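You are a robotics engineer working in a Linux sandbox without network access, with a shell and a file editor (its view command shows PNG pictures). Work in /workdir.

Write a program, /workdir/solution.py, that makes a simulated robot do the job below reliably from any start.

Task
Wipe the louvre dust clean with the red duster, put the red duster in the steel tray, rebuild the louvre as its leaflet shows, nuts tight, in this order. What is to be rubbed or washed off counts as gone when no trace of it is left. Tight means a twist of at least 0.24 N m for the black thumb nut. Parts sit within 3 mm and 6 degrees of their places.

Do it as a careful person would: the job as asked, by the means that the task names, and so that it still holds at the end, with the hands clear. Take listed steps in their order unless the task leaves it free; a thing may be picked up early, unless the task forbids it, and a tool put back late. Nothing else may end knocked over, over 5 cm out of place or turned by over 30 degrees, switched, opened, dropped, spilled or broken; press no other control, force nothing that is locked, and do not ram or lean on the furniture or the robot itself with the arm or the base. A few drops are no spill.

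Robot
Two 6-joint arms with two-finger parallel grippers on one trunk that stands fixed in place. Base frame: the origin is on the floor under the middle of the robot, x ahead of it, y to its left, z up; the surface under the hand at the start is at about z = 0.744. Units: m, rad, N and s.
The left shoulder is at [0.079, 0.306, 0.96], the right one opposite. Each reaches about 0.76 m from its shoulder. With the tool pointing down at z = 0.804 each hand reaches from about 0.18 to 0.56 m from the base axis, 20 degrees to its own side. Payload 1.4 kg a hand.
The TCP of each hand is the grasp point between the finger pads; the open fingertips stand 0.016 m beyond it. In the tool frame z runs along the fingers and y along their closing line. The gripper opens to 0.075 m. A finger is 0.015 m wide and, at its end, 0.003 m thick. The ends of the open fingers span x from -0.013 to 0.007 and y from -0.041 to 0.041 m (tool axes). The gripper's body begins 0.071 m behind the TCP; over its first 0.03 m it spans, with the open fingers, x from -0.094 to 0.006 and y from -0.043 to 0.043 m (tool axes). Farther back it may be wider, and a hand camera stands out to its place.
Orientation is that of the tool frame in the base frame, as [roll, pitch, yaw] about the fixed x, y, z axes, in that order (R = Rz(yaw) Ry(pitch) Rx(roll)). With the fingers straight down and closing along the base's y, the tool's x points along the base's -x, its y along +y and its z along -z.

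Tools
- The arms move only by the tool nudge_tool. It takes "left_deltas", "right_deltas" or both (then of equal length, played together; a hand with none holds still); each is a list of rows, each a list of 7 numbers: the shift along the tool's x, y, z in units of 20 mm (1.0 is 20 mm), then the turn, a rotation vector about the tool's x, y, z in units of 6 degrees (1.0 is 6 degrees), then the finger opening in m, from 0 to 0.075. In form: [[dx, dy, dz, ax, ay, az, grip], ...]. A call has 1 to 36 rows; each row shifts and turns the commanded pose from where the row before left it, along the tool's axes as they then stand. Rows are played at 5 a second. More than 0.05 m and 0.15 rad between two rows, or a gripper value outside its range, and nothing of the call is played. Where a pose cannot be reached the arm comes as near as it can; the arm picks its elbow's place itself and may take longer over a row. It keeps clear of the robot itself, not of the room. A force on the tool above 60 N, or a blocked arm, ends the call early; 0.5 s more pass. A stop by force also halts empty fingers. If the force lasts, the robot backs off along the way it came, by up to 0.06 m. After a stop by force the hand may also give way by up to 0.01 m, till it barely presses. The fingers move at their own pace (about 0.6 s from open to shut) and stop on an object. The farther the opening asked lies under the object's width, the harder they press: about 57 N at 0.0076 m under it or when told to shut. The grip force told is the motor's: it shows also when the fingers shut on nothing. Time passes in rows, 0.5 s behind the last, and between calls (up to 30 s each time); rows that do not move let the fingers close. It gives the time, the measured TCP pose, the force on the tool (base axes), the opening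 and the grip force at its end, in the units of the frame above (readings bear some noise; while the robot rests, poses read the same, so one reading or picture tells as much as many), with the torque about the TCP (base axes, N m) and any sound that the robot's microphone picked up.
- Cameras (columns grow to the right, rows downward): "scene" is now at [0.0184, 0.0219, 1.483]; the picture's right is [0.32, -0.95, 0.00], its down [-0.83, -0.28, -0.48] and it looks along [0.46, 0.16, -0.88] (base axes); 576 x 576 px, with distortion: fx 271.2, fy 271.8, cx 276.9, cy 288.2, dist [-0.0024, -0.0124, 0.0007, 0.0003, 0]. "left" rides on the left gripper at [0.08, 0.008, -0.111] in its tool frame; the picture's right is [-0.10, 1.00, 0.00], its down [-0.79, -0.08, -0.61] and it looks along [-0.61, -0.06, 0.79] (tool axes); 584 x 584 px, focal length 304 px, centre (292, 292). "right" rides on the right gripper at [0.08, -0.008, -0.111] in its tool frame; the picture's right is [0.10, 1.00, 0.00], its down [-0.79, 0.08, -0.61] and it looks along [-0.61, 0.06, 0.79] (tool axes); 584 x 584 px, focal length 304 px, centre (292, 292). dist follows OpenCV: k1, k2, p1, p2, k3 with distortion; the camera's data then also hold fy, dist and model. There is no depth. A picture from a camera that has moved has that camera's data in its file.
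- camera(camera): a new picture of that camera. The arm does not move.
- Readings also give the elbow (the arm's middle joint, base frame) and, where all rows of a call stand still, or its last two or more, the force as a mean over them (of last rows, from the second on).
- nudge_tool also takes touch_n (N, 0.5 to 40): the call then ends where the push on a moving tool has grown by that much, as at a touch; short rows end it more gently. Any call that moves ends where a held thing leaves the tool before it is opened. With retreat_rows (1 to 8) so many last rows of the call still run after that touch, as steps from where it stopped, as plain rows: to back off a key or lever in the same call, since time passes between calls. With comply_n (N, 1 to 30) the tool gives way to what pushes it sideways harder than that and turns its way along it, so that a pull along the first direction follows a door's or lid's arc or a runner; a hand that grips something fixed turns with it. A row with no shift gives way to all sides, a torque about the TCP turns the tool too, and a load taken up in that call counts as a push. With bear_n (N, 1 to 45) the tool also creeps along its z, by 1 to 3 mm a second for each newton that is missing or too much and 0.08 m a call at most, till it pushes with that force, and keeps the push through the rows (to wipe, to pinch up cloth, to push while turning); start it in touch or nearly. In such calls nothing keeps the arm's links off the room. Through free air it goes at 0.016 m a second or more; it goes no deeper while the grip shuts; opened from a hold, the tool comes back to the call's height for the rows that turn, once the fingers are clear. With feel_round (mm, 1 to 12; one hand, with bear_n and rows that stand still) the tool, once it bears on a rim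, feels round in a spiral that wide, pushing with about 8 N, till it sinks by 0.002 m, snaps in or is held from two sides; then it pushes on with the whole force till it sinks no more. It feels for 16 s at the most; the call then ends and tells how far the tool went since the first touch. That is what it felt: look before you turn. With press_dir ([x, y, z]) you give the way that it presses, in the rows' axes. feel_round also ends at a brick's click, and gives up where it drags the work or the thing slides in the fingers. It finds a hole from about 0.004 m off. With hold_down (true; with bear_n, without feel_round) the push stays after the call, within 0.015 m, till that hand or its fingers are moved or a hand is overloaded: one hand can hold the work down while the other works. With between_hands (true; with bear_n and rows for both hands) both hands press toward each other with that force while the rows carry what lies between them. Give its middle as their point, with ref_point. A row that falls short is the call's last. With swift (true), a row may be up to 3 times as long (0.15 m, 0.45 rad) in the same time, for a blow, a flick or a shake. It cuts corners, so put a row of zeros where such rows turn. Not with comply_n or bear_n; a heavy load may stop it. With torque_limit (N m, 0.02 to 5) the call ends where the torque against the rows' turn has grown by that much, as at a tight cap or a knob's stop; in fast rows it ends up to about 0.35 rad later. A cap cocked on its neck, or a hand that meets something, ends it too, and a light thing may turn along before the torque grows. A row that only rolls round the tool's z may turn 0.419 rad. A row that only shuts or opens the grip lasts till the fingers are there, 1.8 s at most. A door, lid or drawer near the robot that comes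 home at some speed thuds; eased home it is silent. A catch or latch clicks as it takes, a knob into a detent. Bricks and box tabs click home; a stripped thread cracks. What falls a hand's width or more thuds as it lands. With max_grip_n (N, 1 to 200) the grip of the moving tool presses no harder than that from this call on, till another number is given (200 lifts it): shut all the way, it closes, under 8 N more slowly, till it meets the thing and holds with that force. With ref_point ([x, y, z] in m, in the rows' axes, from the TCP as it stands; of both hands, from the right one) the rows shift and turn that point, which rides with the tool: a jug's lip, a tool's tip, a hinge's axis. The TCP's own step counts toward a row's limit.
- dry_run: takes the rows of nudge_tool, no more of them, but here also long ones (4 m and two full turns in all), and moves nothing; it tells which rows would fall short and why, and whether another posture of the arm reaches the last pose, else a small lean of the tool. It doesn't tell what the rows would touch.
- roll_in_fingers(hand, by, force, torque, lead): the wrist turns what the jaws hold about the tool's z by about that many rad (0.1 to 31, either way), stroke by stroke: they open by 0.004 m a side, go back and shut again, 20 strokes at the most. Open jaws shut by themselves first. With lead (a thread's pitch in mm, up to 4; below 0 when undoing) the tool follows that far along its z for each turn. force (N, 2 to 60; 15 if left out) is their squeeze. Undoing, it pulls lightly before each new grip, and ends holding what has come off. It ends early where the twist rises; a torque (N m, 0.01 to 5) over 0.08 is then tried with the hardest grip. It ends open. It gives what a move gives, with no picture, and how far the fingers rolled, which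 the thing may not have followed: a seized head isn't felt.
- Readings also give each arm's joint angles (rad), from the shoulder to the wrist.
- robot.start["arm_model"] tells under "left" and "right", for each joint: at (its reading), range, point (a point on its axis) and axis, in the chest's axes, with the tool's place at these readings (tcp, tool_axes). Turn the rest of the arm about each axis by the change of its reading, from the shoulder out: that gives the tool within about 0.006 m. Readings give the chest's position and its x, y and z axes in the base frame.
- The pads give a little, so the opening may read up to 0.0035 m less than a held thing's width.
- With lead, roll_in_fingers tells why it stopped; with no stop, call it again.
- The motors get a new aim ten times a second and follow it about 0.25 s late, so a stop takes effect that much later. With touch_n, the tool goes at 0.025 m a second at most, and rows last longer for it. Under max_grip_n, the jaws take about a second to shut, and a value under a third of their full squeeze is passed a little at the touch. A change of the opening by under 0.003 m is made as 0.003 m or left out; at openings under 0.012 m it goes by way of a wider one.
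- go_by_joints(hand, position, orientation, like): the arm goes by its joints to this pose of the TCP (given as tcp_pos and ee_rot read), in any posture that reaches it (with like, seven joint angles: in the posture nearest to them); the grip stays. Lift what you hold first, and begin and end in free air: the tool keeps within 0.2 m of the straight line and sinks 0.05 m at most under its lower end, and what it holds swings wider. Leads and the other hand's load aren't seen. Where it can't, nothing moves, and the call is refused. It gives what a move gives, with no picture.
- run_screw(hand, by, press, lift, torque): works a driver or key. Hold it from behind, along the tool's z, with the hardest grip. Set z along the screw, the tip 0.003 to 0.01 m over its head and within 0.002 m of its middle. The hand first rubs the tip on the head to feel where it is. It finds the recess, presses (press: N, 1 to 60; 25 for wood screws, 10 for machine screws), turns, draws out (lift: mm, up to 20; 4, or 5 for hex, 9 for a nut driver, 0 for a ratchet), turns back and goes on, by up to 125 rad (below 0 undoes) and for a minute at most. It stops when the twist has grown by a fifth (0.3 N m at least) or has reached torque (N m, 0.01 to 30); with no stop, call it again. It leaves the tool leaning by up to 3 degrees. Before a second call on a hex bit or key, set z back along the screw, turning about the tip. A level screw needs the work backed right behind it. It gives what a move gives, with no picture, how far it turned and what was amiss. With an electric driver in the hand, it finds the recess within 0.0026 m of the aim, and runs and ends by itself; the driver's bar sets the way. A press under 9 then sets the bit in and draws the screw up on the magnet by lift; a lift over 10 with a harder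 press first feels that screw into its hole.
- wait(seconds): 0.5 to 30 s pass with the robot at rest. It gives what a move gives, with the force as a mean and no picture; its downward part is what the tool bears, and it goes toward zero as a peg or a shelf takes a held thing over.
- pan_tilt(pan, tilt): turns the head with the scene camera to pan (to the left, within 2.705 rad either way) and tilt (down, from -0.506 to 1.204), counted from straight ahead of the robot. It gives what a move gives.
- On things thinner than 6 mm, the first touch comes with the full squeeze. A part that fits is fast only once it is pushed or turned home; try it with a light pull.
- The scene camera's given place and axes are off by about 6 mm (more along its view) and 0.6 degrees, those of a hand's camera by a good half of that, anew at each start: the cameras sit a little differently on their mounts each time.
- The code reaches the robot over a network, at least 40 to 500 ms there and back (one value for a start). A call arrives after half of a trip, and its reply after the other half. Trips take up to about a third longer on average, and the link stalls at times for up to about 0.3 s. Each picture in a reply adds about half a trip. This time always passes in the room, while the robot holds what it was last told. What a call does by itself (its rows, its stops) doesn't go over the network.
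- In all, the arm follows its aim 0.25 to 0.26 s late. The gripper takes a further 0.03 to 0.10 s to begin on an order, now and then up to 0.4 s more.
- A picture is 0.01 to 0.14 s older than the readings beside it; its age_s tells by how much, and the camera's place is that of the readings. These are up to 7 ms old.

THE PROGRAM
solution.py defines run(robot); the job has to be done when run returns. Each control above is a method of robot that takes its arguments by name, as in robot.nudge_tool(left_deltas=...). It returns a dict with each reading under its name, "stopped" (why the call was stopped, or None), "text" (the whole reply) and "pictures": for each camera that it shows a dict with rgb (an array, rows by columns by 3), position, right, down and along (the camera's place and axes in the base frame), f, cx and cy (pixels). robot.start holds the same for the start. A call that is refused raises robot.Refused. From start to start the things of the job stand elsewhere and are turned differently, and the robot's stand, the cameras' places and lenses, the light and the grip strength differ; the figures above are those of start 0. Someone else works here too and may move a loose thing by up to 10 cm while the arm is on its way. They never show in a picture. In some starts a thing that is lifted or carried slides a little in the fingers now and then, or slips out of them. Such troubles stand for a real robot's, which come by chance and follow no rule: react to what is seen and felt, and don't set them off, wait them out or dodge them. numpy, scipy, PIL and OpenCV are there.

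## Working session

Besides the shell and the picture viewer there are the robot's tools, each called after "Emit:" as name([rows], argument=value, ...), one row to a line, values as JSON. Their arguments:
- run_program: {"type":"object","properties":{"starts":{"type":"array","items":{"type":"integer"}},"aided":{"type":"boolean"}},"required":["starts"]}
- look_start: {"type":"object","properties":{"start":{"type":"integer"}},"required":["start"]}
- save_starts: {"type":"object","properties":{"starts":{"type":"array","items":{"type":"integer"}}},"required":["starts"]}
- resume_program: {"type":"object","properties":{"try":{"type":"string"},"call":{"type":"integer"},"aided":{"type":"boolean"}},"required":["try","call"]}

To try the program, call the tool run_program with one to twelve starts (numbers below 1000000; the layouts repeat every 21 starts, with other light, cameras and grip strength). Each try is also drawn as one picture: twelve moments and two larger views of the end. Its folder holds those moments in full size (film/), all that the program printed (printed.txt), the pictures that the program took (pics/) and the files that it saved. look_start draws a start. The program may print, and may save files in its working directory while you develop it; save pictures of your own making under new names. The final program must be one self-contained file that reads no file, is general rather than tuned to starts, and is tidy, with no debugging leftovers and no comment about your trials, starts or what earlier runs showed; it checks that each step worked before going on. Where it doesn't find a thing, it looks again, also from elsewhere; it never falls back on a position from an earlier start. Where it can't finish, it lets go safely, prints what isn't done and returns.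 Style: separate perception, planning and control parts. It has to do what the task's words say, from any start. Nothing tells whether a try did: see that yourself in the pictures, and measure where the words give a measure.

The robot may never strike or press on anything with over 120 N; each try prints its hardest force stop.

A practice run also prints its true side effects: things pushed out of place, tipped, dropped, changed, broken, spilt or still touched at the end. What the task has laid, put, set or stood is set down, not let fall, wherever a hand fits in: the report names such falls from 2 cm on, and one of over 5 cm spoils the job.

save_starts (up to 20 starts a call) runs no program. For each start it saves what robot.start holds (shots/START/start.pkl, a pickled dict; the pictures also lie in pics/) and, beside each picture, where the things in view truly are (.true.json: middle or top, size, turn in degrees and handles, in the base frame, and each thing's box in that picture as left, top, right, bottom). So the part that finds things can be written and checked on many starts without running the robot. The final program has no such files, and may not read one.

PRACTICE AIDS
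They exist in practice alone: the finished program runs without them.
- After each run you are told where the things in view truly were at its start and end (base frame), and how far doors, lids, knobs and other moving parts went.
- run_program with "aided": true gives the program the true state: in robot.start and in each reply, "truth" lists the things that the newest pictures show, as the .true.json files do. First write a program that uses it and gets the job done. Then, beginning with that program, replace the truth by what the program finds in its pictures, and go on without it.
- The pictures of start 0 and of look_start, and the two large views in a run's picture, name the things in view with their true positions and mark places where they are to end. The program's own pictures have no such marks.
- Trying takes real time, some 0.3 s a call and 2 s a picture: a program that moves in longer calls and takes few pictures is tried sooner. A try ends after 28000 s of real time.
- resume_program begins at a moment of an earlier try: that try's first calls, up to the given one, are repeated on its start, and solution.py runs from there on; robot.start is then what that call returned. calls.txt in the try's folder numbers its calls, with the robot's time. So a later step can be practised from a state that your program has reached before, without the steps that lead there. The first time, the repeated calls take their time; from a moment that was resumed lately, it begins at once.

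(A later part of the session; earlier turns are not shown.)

View /workdir/v/a.png

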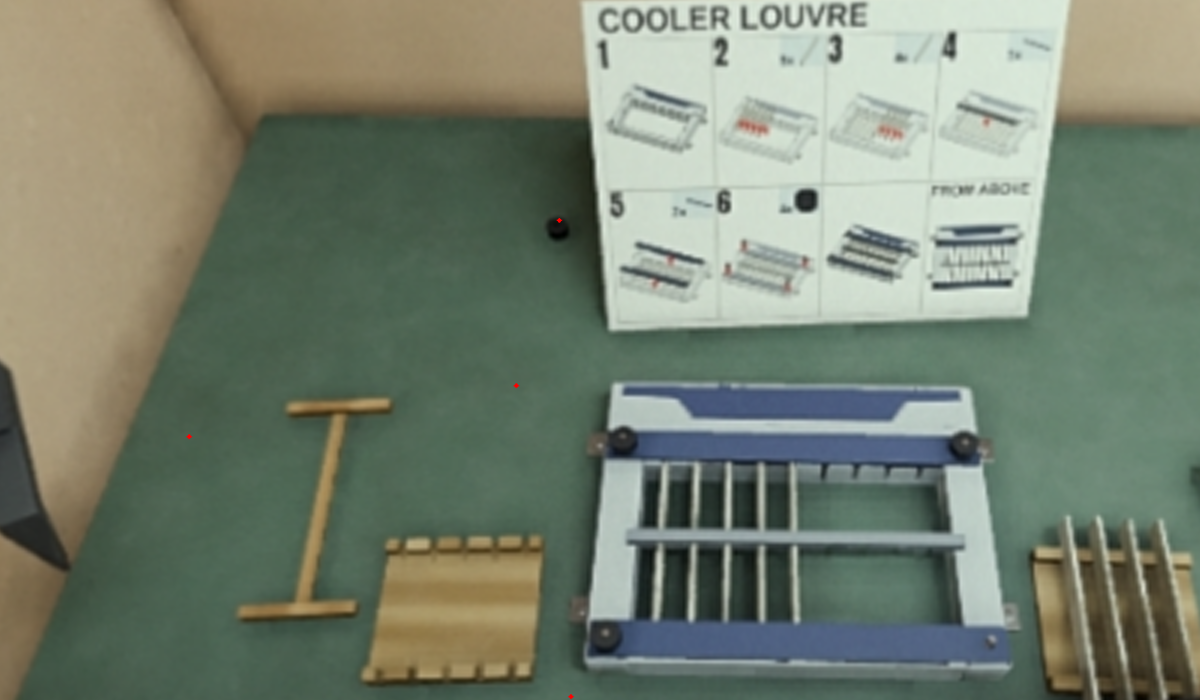

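```bash
cd /workdir && cat > /tmp/e.py <<'EOF'
import sys;sys.path.insert(0,'dev')
from ed import *
sub('65',('''    def __init__(self, part, offsets, depths, room, force, turns=2, rolls=(), rough_rolls=()):
        self.part, self.force = part, force
        self.depth, self.deepest = np.array(depths) * MM
        self.rolls, self.rough_rolls = (np.r_[0, np.outer(angles, (-1, 1)).ravel()] * DEG for angles in (rolls, rolls + rough_rolls))
''','''    def __init__(self, part, offsets, room, force, ways, rough_ways=(), turns=2):
        self.part, self.force, self.depth = part, force, ways[0][1] * MM
        self.ways, self.rough_ways = (sorted({(side * roll * DEG, depth * MM) for roll, depth in pairs for side in (-1, 1)})
                                      for pairs in (ways, [*ways, *rough_ways]))
'''),
('''    """How one kind of part may be held: how far from its middle, how deep, with how much room, how hard.
''','''    """How one kind of part may be held: how far from its middle, with how much room, how hard, at what roll and depth.
'''),
('def holds(self, roll=0.0):','def holds(self, roll=0.0, depth=None):'),
('-min(self.depth + self.part.size[1] * abs(np.sin(roll)), self.deepest)','-(depth or self.depth)'),
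('''for roll in grip.rough_rolls if rough else grip.rolls:
            holds = grip.holds(roll)''','''for roll, depth in grip.rough_ways if rough else grip.ways:
            holds = grip.holds(roll, depth)'''),
('+ 8 * abs(roll)','+ 8 * abs(roll) + 3 * (depth < grip.depth)'),
('''        places = [flat_pose(u, 0, part.size[2], np.pi / 2) for u in (-0.045, 0.045) if part is not VANE]
''','''        shifts = {STRIP: (0, -0.042, 0.042), BAR: (0,)}.get(part, ())
        places = [flat_pose(u, v, part.size[2], np.pi / 2) for u in (-0.04, 0.04) for v in shifts]
'''),
('np.arange(0, 61, 5) * DEG, span(90, 45) * DEG, (0.026','np.arange(0, 66, 4) * DEG, span(90, 45) * DEG, (0.026'),
('(0.03, 0.06, 0.09))','(0.035, 0.06, 0.09, 0.13, 0.17))'),('cost, tool, way\n','cost, tool, way * min(1, 0.07 / norm(way))\n'))
cut('65','GRIPS = ','HOVER =','''GRIPS = {grip.part: grip for grip in (
    Grip(VANE, offsets=(28, 15, 0, -15), room=18, force=200, ways=[(0, 21)]),
    Grip(BAR, offsets=(70, 98, 42, 122), room=15, force=200, ways=[(0, 13), (9, 13), (18, 14)], rough_ways=[(27, 14), (36, 14)]),
    Grip(STRIP, offsets=(72, 44, 14, 126, 140), room=14, force=200, ways=[(0, 8), (5, 8)], rough_ways=[(0, 5), (11, 12), (17, 15)]),
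    Grip(NUT, offsets=(0,), room=12, force=35, ways=[(0, 11)], turns=24))}
''')
sub('dev/job.py',("wrap_method(Arm,'press',lambda a,r,T,**k:LOG(' press',(a.miss(T)*SC).round(1)[3:],a.force[2]))","_KD=[]\nwrap_method(Arm,'press',lambda a,r,T,**k:(LOG(' press',(a.miss(T)*SC).round(1)[3:],a.force[2]),_KD.append((a.name,a.q,a.aimed_joints,a.force,a.moment))))\nbefore(Arm,'comb',lambda a,T,p,r:LOG('comb',r*1000))"),
("    dump(robot)","    dump(robot,kd=_KD)"),
("wrap_method(Fitter,'is_caught'","wrap_method(Fitter,'work_in',lambda s,r,T,p,e:LOG('in',r,s.grasp.thing.part.name[-3:],((apply(s.grasp.arm.tool,[p])-apply(T,[p]))[0]@s.grasp.goal[:3,:3]*1000).round(1)))\nwrap_method(Fitter,'is_caught'"),
("'mine',P6(_LF[0].place@pose(","'mine',P6(s.grasp.arm.tool@s.in_hand@pose("))
EOF
python /tmp/e.py; cd dev; python t18.py 020_start[15]  'strip|nut 1'; cd ..; ./lg 020_start12 5 45 | cut -c1-170 | head -30
```

```text
020_start1
020_start10
020_start12
020_start13 401: nut(379,242) r0.73 NONE 1s;
020_start5 404:trip(50,479) r0.57 via roll11l 3s; 438:trip(48,480) r0.57 via roll11l 3s;

5 stock duster(197-248) tray(-4-476) strip(56407) strip(59466) vane(14318) vane(10292) vane(3267) vane(-2242) vane(-6216) vane(-37-291) vane(-40-265) vane(-42-239) vane(-
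5 == wiping the dust off t 10.0 real 28
5 pinch right 2.34 [162.2 -274.2 -20.2] yaw 32.5 tilt 40.0 roll 0.0 [197.4 -248.3 -1 0] |[-4.7 1 9.9] 1.0
21 fingers 0.0 42.9
24 TROUBLE the fingers did not get the duster
26 stock duster(196-248) [1 1 2 9 1 4]
26 pinch left inf [196 -248 -16] yaw -90.8 tilt -0.0 roll 0.0 [196.4 -247.7 -1 0]
26 TROUBLE no hand can get at the duster
27 stock duster(196-248) [1 1 2 9 1 4]
27 pinch left inf [196 -248 -16] yaw -90.8 tilt -0.0 roll 0.0 [195.9 -247.7 -1 0]
27 TROUBLE no hand can get at the duster
28 stock duster(196-248) [1 1 2 9 1 4]
28 pinch left inf [196 -248 -16] yaw -90.8 tilt -0.0 roll 0.0 [195.9 -247.7 -1 0]
28 TROUBLE no hand can get at the duster
28 == finish t 56.1 real 74
28 SKIPPED wiping the dust off
28 == putting the duster in the tray t 56.1 real 74
29 stock duster(196-248) [1 1 2 9 1 4]
29 pinch left inf [196 -248 -16] yaw -90.8 tilt -0.0 roll 0.0 [196.2 -248 -1 0]
29 TROUBLE no hand can get at the duster
30 stock duster(196-248) [1 1 2 9 1 4]
30 pinch left inf [196 -248 -16] yaw -90.8 tilt -0.0 roll 0.0 [195.9 -247.7 -1 0]
30 TROUBLE no hand can get at the duster
31 stock duster(196-248) [1 1 2 9 1 4]
31 pinch left inf [196 -248 -16] yaw -90.8 tilt -0.0 roll 0.0 [195.9 -247.7 -1 0]
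31 TROUBLE no hand can get at the duster
32 stock duster(196-248) [1 1 2 9 1 4]
32 pinch left inf [196 -248 -16] yaw -90.8 tilt -0.0 roll 0.0 [195.9 -247.7 -1 0]
32 TROUBLE no hand can get at the duster
```

```bash
cd /workdir/dev && cat > t19.py <<'EOF'
from dv import *
j=state('020_start13',401);room=j.room;arm=j.workplace.arms[0];nut=room.all_of(NUT)[-1];m=place_of(nut.place)-.007*UP
for spin in (-110,-90,90,110):
  for L in (56,60,64,68):
    y=heading_to(arm.calibration,m);T=on_fingertips(m+0.015*rot_about(2,y)[:,0],tool_axes(y,L*DEG)@rot_about(2,spin*DEG))[None]
    print(spin,L,[arm.kinematics.slack(arm.calibration.rough_joints(raised(T,h)))[0].round(2) for h in (0,.02)],(room.clearance(T,0,[nut,*room.idle_arm],table=False)*1000).round(),end=' | ')
  print()
j=state('020_start12',28);room=j.room;arm=j.workplace.arms[1];print(place_of(arm.calibration.root))
d=data('020_start12');r=[r for r in d['pics'] if r['n']==26][0];p=getpic('020_start12',r);c=Cloth(*find_duster(p,room.table));room.things.append(c)
print(norm((c.points-place_of(arm.calibration.root))[:,:2]).min(),norm((place_of(c.place)-place_of(arm.calibration.root))[:2]))
x,y=p.project(place_of(c.place)[None])[0].astype(int);o=cv2.resize(canvas(p)[y-70:y+130,x-100:x+100],(584,584))
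r=[r for r in d['pics'] if r['n']<21][-1]
Image.fromarray(np.hstack([o,canvas(getpic('020_start12',r))])).save('/workdir/v/a.png')
EOF
python t19.py | sed 's/np.float64//g'
```

```text
-110 56 [(-0.3), (-0.27)] [-17.] | -110 60 [(-0.24), (-0.21)] [-25.] | -110 64 [(-0.2), (-0.03)] [-33.] | -110 68 [(-0.18), (0.08)] [-41.] | 
-90 56 [(-0.37), (-0.35)] [-3.] | -90 60 [(-0.3), (-0.27)] [-5.] | -90 64 [(-0.24), (-0.21)] [-7.] | -90 68 [(-0.2), (-0.03)] [-14.] | 
90 56 [(-0.35), (-0.33)] [-30.] | 90 60 [(-0.28), (-0.25)] [-33.] | 90 64 [(-0.23), (-0.19)] [-30.] | 90 68 [(-0.19), (0.03)] [-31.] | 
110 56 [(-0.29), (-0.26)] [-30.] | 110 60 [(-0.23), (-0.2)] [-29.] | 110 64 [(-0.19), (0.03)] [-33.] | 110 68 [(-0.07), (0.12)] [-41.] | 
[-0.46 -0.28  0.18]
0.5987265269493236 0.6597339898864358
```

View /workdir/v/a.png

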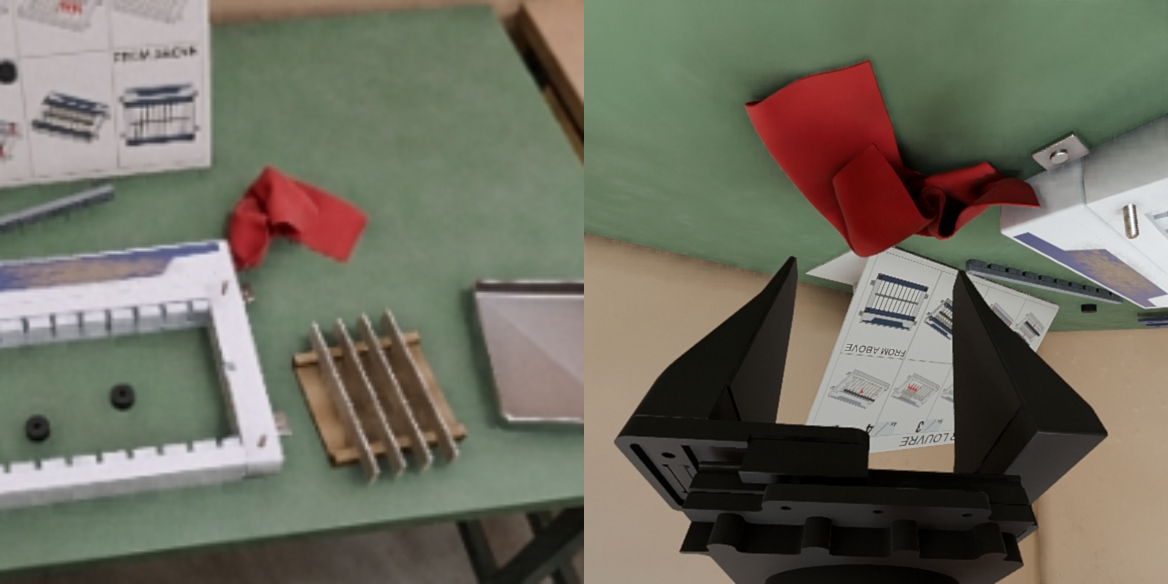

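```bash
cd /workdir/dev && cat t10.py; cat > t19.py <<'EOF'
from dv import *
class R:
    def __init__(s,i): s.start=shot(i)
for i in range(20):
    w=Workplace(R(i));p=w.scene_picture(w.robot.start);w.take_stock(p,[DUSTER,TRAY,STRIP,VANE,BAR,NUT],np.array([-.16,.55,-.6,.6]))
    r=lambda t:min(norm((place_of(t.place)-place_of(a.calibration.root))[:2]) for a in w.arms)
    tr=[round(float(np.hypot(t['centre'][0]-.06,abs(t['centre'][1])-.3)),2) for t in w.robot.start['truth'] if 'nut' in t['name']]
    print(i,'nuts',[f"({t.place[0,3]*1000:.0f},{t.place[1,3]*1000:.0f}){r(t):.2f}" for t in w.room.all_of(NUT) if r(t)>.58],len(w.room.all_of(NUT)),'true',[x for x in tr if x>.58],'duster',[round(float(r(t)),2) for t in w.room.all_of(DUSTER)],'bar',[round(float(r(t)),2) for t in w.room.all_of(BAR)])
EOF
python t19.py
```

```text
from dv import *
class R: Refused=Exception
CO={VANE:(255,0,0),BAR:(255,255,0),STRIP:(255,128,0),NUT:(0,255,255),TRAY:(255,0,255),DUSTER:(0,0,255)}
ims=[]
for i in eval(sys.argv[1]):
    s=shot(i);r=R();r.start=s;c=Workplace(r);p=c.scene_picture(s);t0=time.time()
    c.take_stock(p,[DUSTER,TRAY,STRIP,VANE,BAR,NUT]);print(i,round(time.time()-t0,1),[len(c.room.all_of(P)) for P in(DUSTER,TRAY,STRIP,VANE,BAR,NUT)],end=' | ')
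    o=canvas(p,2,True)
    for t in c.room.things: wires(o,p,[apply(t.place,np.array(e)) for e in t.part.rim],CO[t.part],2)
    V=TopView(p,TABLE,(-0.17,0.38,-0.63,0.63),0.002);ims.append(label(p.read(o,(V.pixels+.5)*2-.5)[::-1,::-1].copy(),i))
sheet(ims,'a',3,1)
0 nuts ['(251,6)0.58'] 4 true [] duster [] bar [0.54]
1 nuts ['(254,40)0.60'] 3 true [] duster [] bar [0.55]
2 nuts ['(113,502)0.65', '(220,223)0.59'] 4 true [0.65] duster [] bar []
3 nuts ['(180,286)0.59', '(235,355)0.67'] 4 true [0.6] duster [] bar [0.57]
4 nuts ['(131,227)0.61', '(140,569)0.65'] 4 true [] duster [] bar [0.61]
5 nuts [] 4 true [] duster [0.51] bar [0.52]
6 nuts ['(256,34)0.64'] 4 true [] duster [] bar [0.57]
7 nuts [] 3 true [] duster [] bar [0.54]
8 nuts [] 2 true [] duster [] bar [0.62]
9 nuts [] 4 true [] duster [] bar [0.51]
10 nuts [] 3 true [] duster [] bar [0.6]
11 nuts ['(74,510)0.62'] 4 true [] duster [] bar [0.59]
12 nuts ['(236,-112)0.72'] 4 true [] duster [] bar [0.63]
13 nuts ['(380,243)0.73'] 4 true [] duster [] bar [0.52]
14 nuts [] 3 true [] duster [] bar [0.51]
15 nuts [] 1 true [] duster [] bar [0.62]
16 nuts [] 4 true [] duster [] bar [0.59]
17 nuts [] 2 true [] duster [] bar []
18 nuts [] 4 true [] duster [] bar [0.55]
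19 nuts [] 4 true [] duster [] bar [0.5]
```

```bash
cd /workdir && ls && wc src/* && cat dev/build.py && cat dev/job.py
```

```text
dev
keep
lg
pics
runs
shots
sm
solution.py
sp
src
st
start0
tl.py
v
   174    873   6744 src/10_geometry.py
   213   1379  10328 src/20_shapes.py
   313   1897  16467 src/30_pictures.py
    92    517   4727 src/40_calibration.py
   252   1674  13666 src/50_finding.py
   124    841   6933 src/60_room.py
   219   1580  12626 src/65_grasps.py
   171    943   9071 src/70_arm.py
   168    806   8361 src/80_cell.py
   397   2092  20744 src/85_handling.py
   144    626   6505 src/90_job.py
  2267  13228 116172 total
"""build.py [devfile ...]: concatenates src/*.py (and dev files) into solution.py; lib.py always gets src alone."""
import glob,sys
src=''.join(open(f).read() for f in sorted(glob.glob('/workdir/src/*.py')))
open('/workdir/dev/lib.py','w').write(src)
if sys.argv[1:]!=['lib']:
    open('/workdir/solution.py','w').write(src+''.join('\n\n'+(open('/workdir/dev/'+f).read() if f.endswith('.py') else f+'\n') for f in sys.argv[1:]))
def before(cls,name,fn):
    f=getattr(cls,name)
    def g(self,*a,**k): fn(self,*a,**k);return f(self,*a,**k)
    setattr(cls,name,g)
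_LF=[None]
wrap_method(Fit,'__init__',lambda f,r,*a,**k:_LF.__setitem__(0,f))
FT=lambda:f'fit {_LF[0].matched}/{_LF[0].seen}/{_LF[0].total} {(_LF[0].motion*SC).round(1)}'
Trouble.__init__=lambda s,*a:LOG('TROUBLE',*a)
before(Job,'do',lambda j,*a:checkpoint(j,j.robot,j.steps[0][0] if j.steps and a[0]!='finish' else 'finish'))
wrap_method(Workplace,'take_stock',lambda c,r,p,parts,*a:LOG('stock',' '.join(f'{t.part.name.split()[-1]}({t.place[0,3]*1000:.0f},{t.place[1,3]*1000:.0f})' for t in r),[len(c.room.all_of(P)) for P in Job.STOCK]))
before(Fitter,'pick',lambda s,g:LOG('grasp',g.arm.name,round(g.cost,2),TL(g.tool),'->',TL(g.goal@g.hold)))
wrap_method(Arm,'set_fingers',lambda a,r,*x:LOG('fingers',a.opening,a.squeeze))
_KD=[]
wrap_method(Arm,'press',lambda a,r,T,**k:(LOG(' press',(a.miss(T)*SC).round(1)[3:],a.force[2]),_KD.append((a.name,a.q,a.aimed_joints,a.force,a.moment))))
before(Arm,'comb',lambda a,T,p,r:LOG('comb',r*1000))
wrap_method(Arm,'poise',lambda a,r,T,*x:LOG(' poise',(a.miss(T)*SC).round(1)[2:]))
wrap_method(Fitter,'carry',lambda s,r,h:LOG('held',FT(),TRUE(s.workplace,s.grasp.thing.part.name,place_of(_LF[0].place)),'mine',P6(s.grasp.arm.tool@s.in_hand@pose([0,0,-s.grasp.thing.part.size[2]/2]))))
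wrap_method(Fitter,'swing_onto_far_stud',lambda s,r,*a:LOG('swung',r,FT()))
wrap_method(Fitter,'work_in',lambda s,r,T,p,e:LOG('in',r,s.grasp.thing.part.name[-3:],((apply(s.grasp.arm.tool,[p])-apply(T,[p]))[0]@s.grasp.goal[:3,:3]*1000).round(1)))
wrap_method(Fitter,'is_caught',lambda s,r,*a:LOG('caught',r))
_H={}
def _slid(a,r,rep):
    j=_H.get('job');f=j and getattr(j,'fitter',None)
    if not(f and f.grasp and f.grasp.arm is a and f.in_hand is not None): return
    P=f.grasp.thing.part;c=apply(a.tool@f.in_hand,[[0,0,-P.size[2]/2]])[0]
    if _H.get('g') is not f.grasp: _H.update(g=f.grasp,p=None,lost=False)
    if not f.holding and a.opening<P.size[1] and not _H['lost']: LOG('  LOST',P.name,a.opening,(c*1000).round());_H['lost']=True
    ts=sorted([(apply(j.workplace.base,[t['centre']])[0],t) for t in rep.get('truth',[]) if P.name in t['name'] and 'centre' in t],key=lambda x:norm(x[0]-c))[:1]
    if ts and norm(ts[0][0]-c)<0.06 and f.holding:
        p=apply(inv(a.tool),[ts[0][0]-_OFF(j.workplace)])[0];p=apply(inv(f.grasp.hold@pose()) if 0 else f.grasp.hold,[p])[0]
        if _H['p'] is None: _H['p']=p
        elif norm(p-_H['p'])>0.0035: LOG('  SLID',P.name.split()[-1],((p-_H['p'])*1000).round(),'tilt',ts[0][1].get('tilt'),'h',round(c[2]*1000));_H['p']=p
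def _OFF(c):
    TRUE(c,'',0*UP) if not hasattr(c,'Fi') else 0
    return -apply(c.Fi@inv(c.base),[[0,0,0]])[0] if hasattr(c,'Fi') else 0
wrap_method(Arm,'take',_slid)
wrap_method(Fitter,'sits_right',lambda s,r,a,t,*x:LOG('sits',r,TRUE(s.workplace,t.part.name,place_of(t.place))))
wrap_method(Arm,'settle',lambda a,r,T,*x:'VERB' in globals() and LOG('  settle q',((a.q-a.calibration.joints(T))*1000).round(),'aim',((a.aimed_joints-a.calibration.joints(T))*1000).round(),'lag',(a.lag*1000).round()))
before(Fitter,'drag',lambda s,g:LOG('drag',g.arm.name,round(g.cost,2),TL(g.tool),g.way))
_TW=[]
wrap_method(NutDriver,'stroke',lambda s,r,*a:_TW.append('S' if s.arm.stopped else round(float(s.arm.moment[2])*100)))
wrap_method(NutDriver,'tighten',lambda s,r:_TW.append('T%d'%round(s.arm.moment[2]*100)))
def _rd(s,r): LOG('driven',r,s.arm.name,round((s.turning.first-s.turning.last)/DEG),TL(s.turning.tools(0.))[-20:],*_TW);_TW.clear()
wrap_method(NutDriver,'run_down',_rd)
before(Wiper,'take',lambda s,p:LOG('pinch',p.arm.name,round(p.cost,2),TL(p.tool),P6(p.cloth.place)))
wrap_method(Wiper,'wipe',lambda s,r,d:LOG('wiped',TL(s.arm.tool)))
wrap_method(Wiper,'dust_left',lambda s,r:LOG('dust left',r))
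wrap_method(Cloth,'lies_in',lambda s,r,t:LOG('in tray',r,(lambda l:((np.abs(l)<TRAY.size[:2]/2+0.008).all(1).mean().round(2),l.mean(0)*1000))(apply(inv(t.place),s.points)[:,:2])))
def _wrapf(name,after):
    f=globals()[name]
    def g(*a,**k):
        r=f(*a,**k);after(r,*a,**k);return r
    globals()[name]=g
_wrapf('dust_in',lambda r,p:LOG('dust',r[0].mean().round(2),r[1].sum()))
_wrapf('seated_place',lambda r,p,P,g,*a:LOG('  seen',r is not None and (untwist(inv(g)@r)*SC)[[1,5]].round(1)))
_wrapf('route',lambda r,*a:r[1]<0.003 and LOG('ROUTE GAP',round(r[1]*1000,1)))
def run(robot):
    robot=Spy(robot)
    try:
        job=restore(robot) or Job(robot)
        if 'STEPS' in globals(): job.steps=STEPS(job.steps)
        _H['job']=job
        job.run()
        while 'GOON' in globals() and len(job.steps)>1 and job.workplace: LOG('SKIPPED',job.steps.pop(0)[0]);job.run()
        LOG('END t',robot.t,'real',round(_time.time()-_T0),'left',len(job.steps))
    except Exception: LOG(_tb.format_exc());print(_tb.format_exc()[-200:])
    dump(robot,kd=_KD)
```

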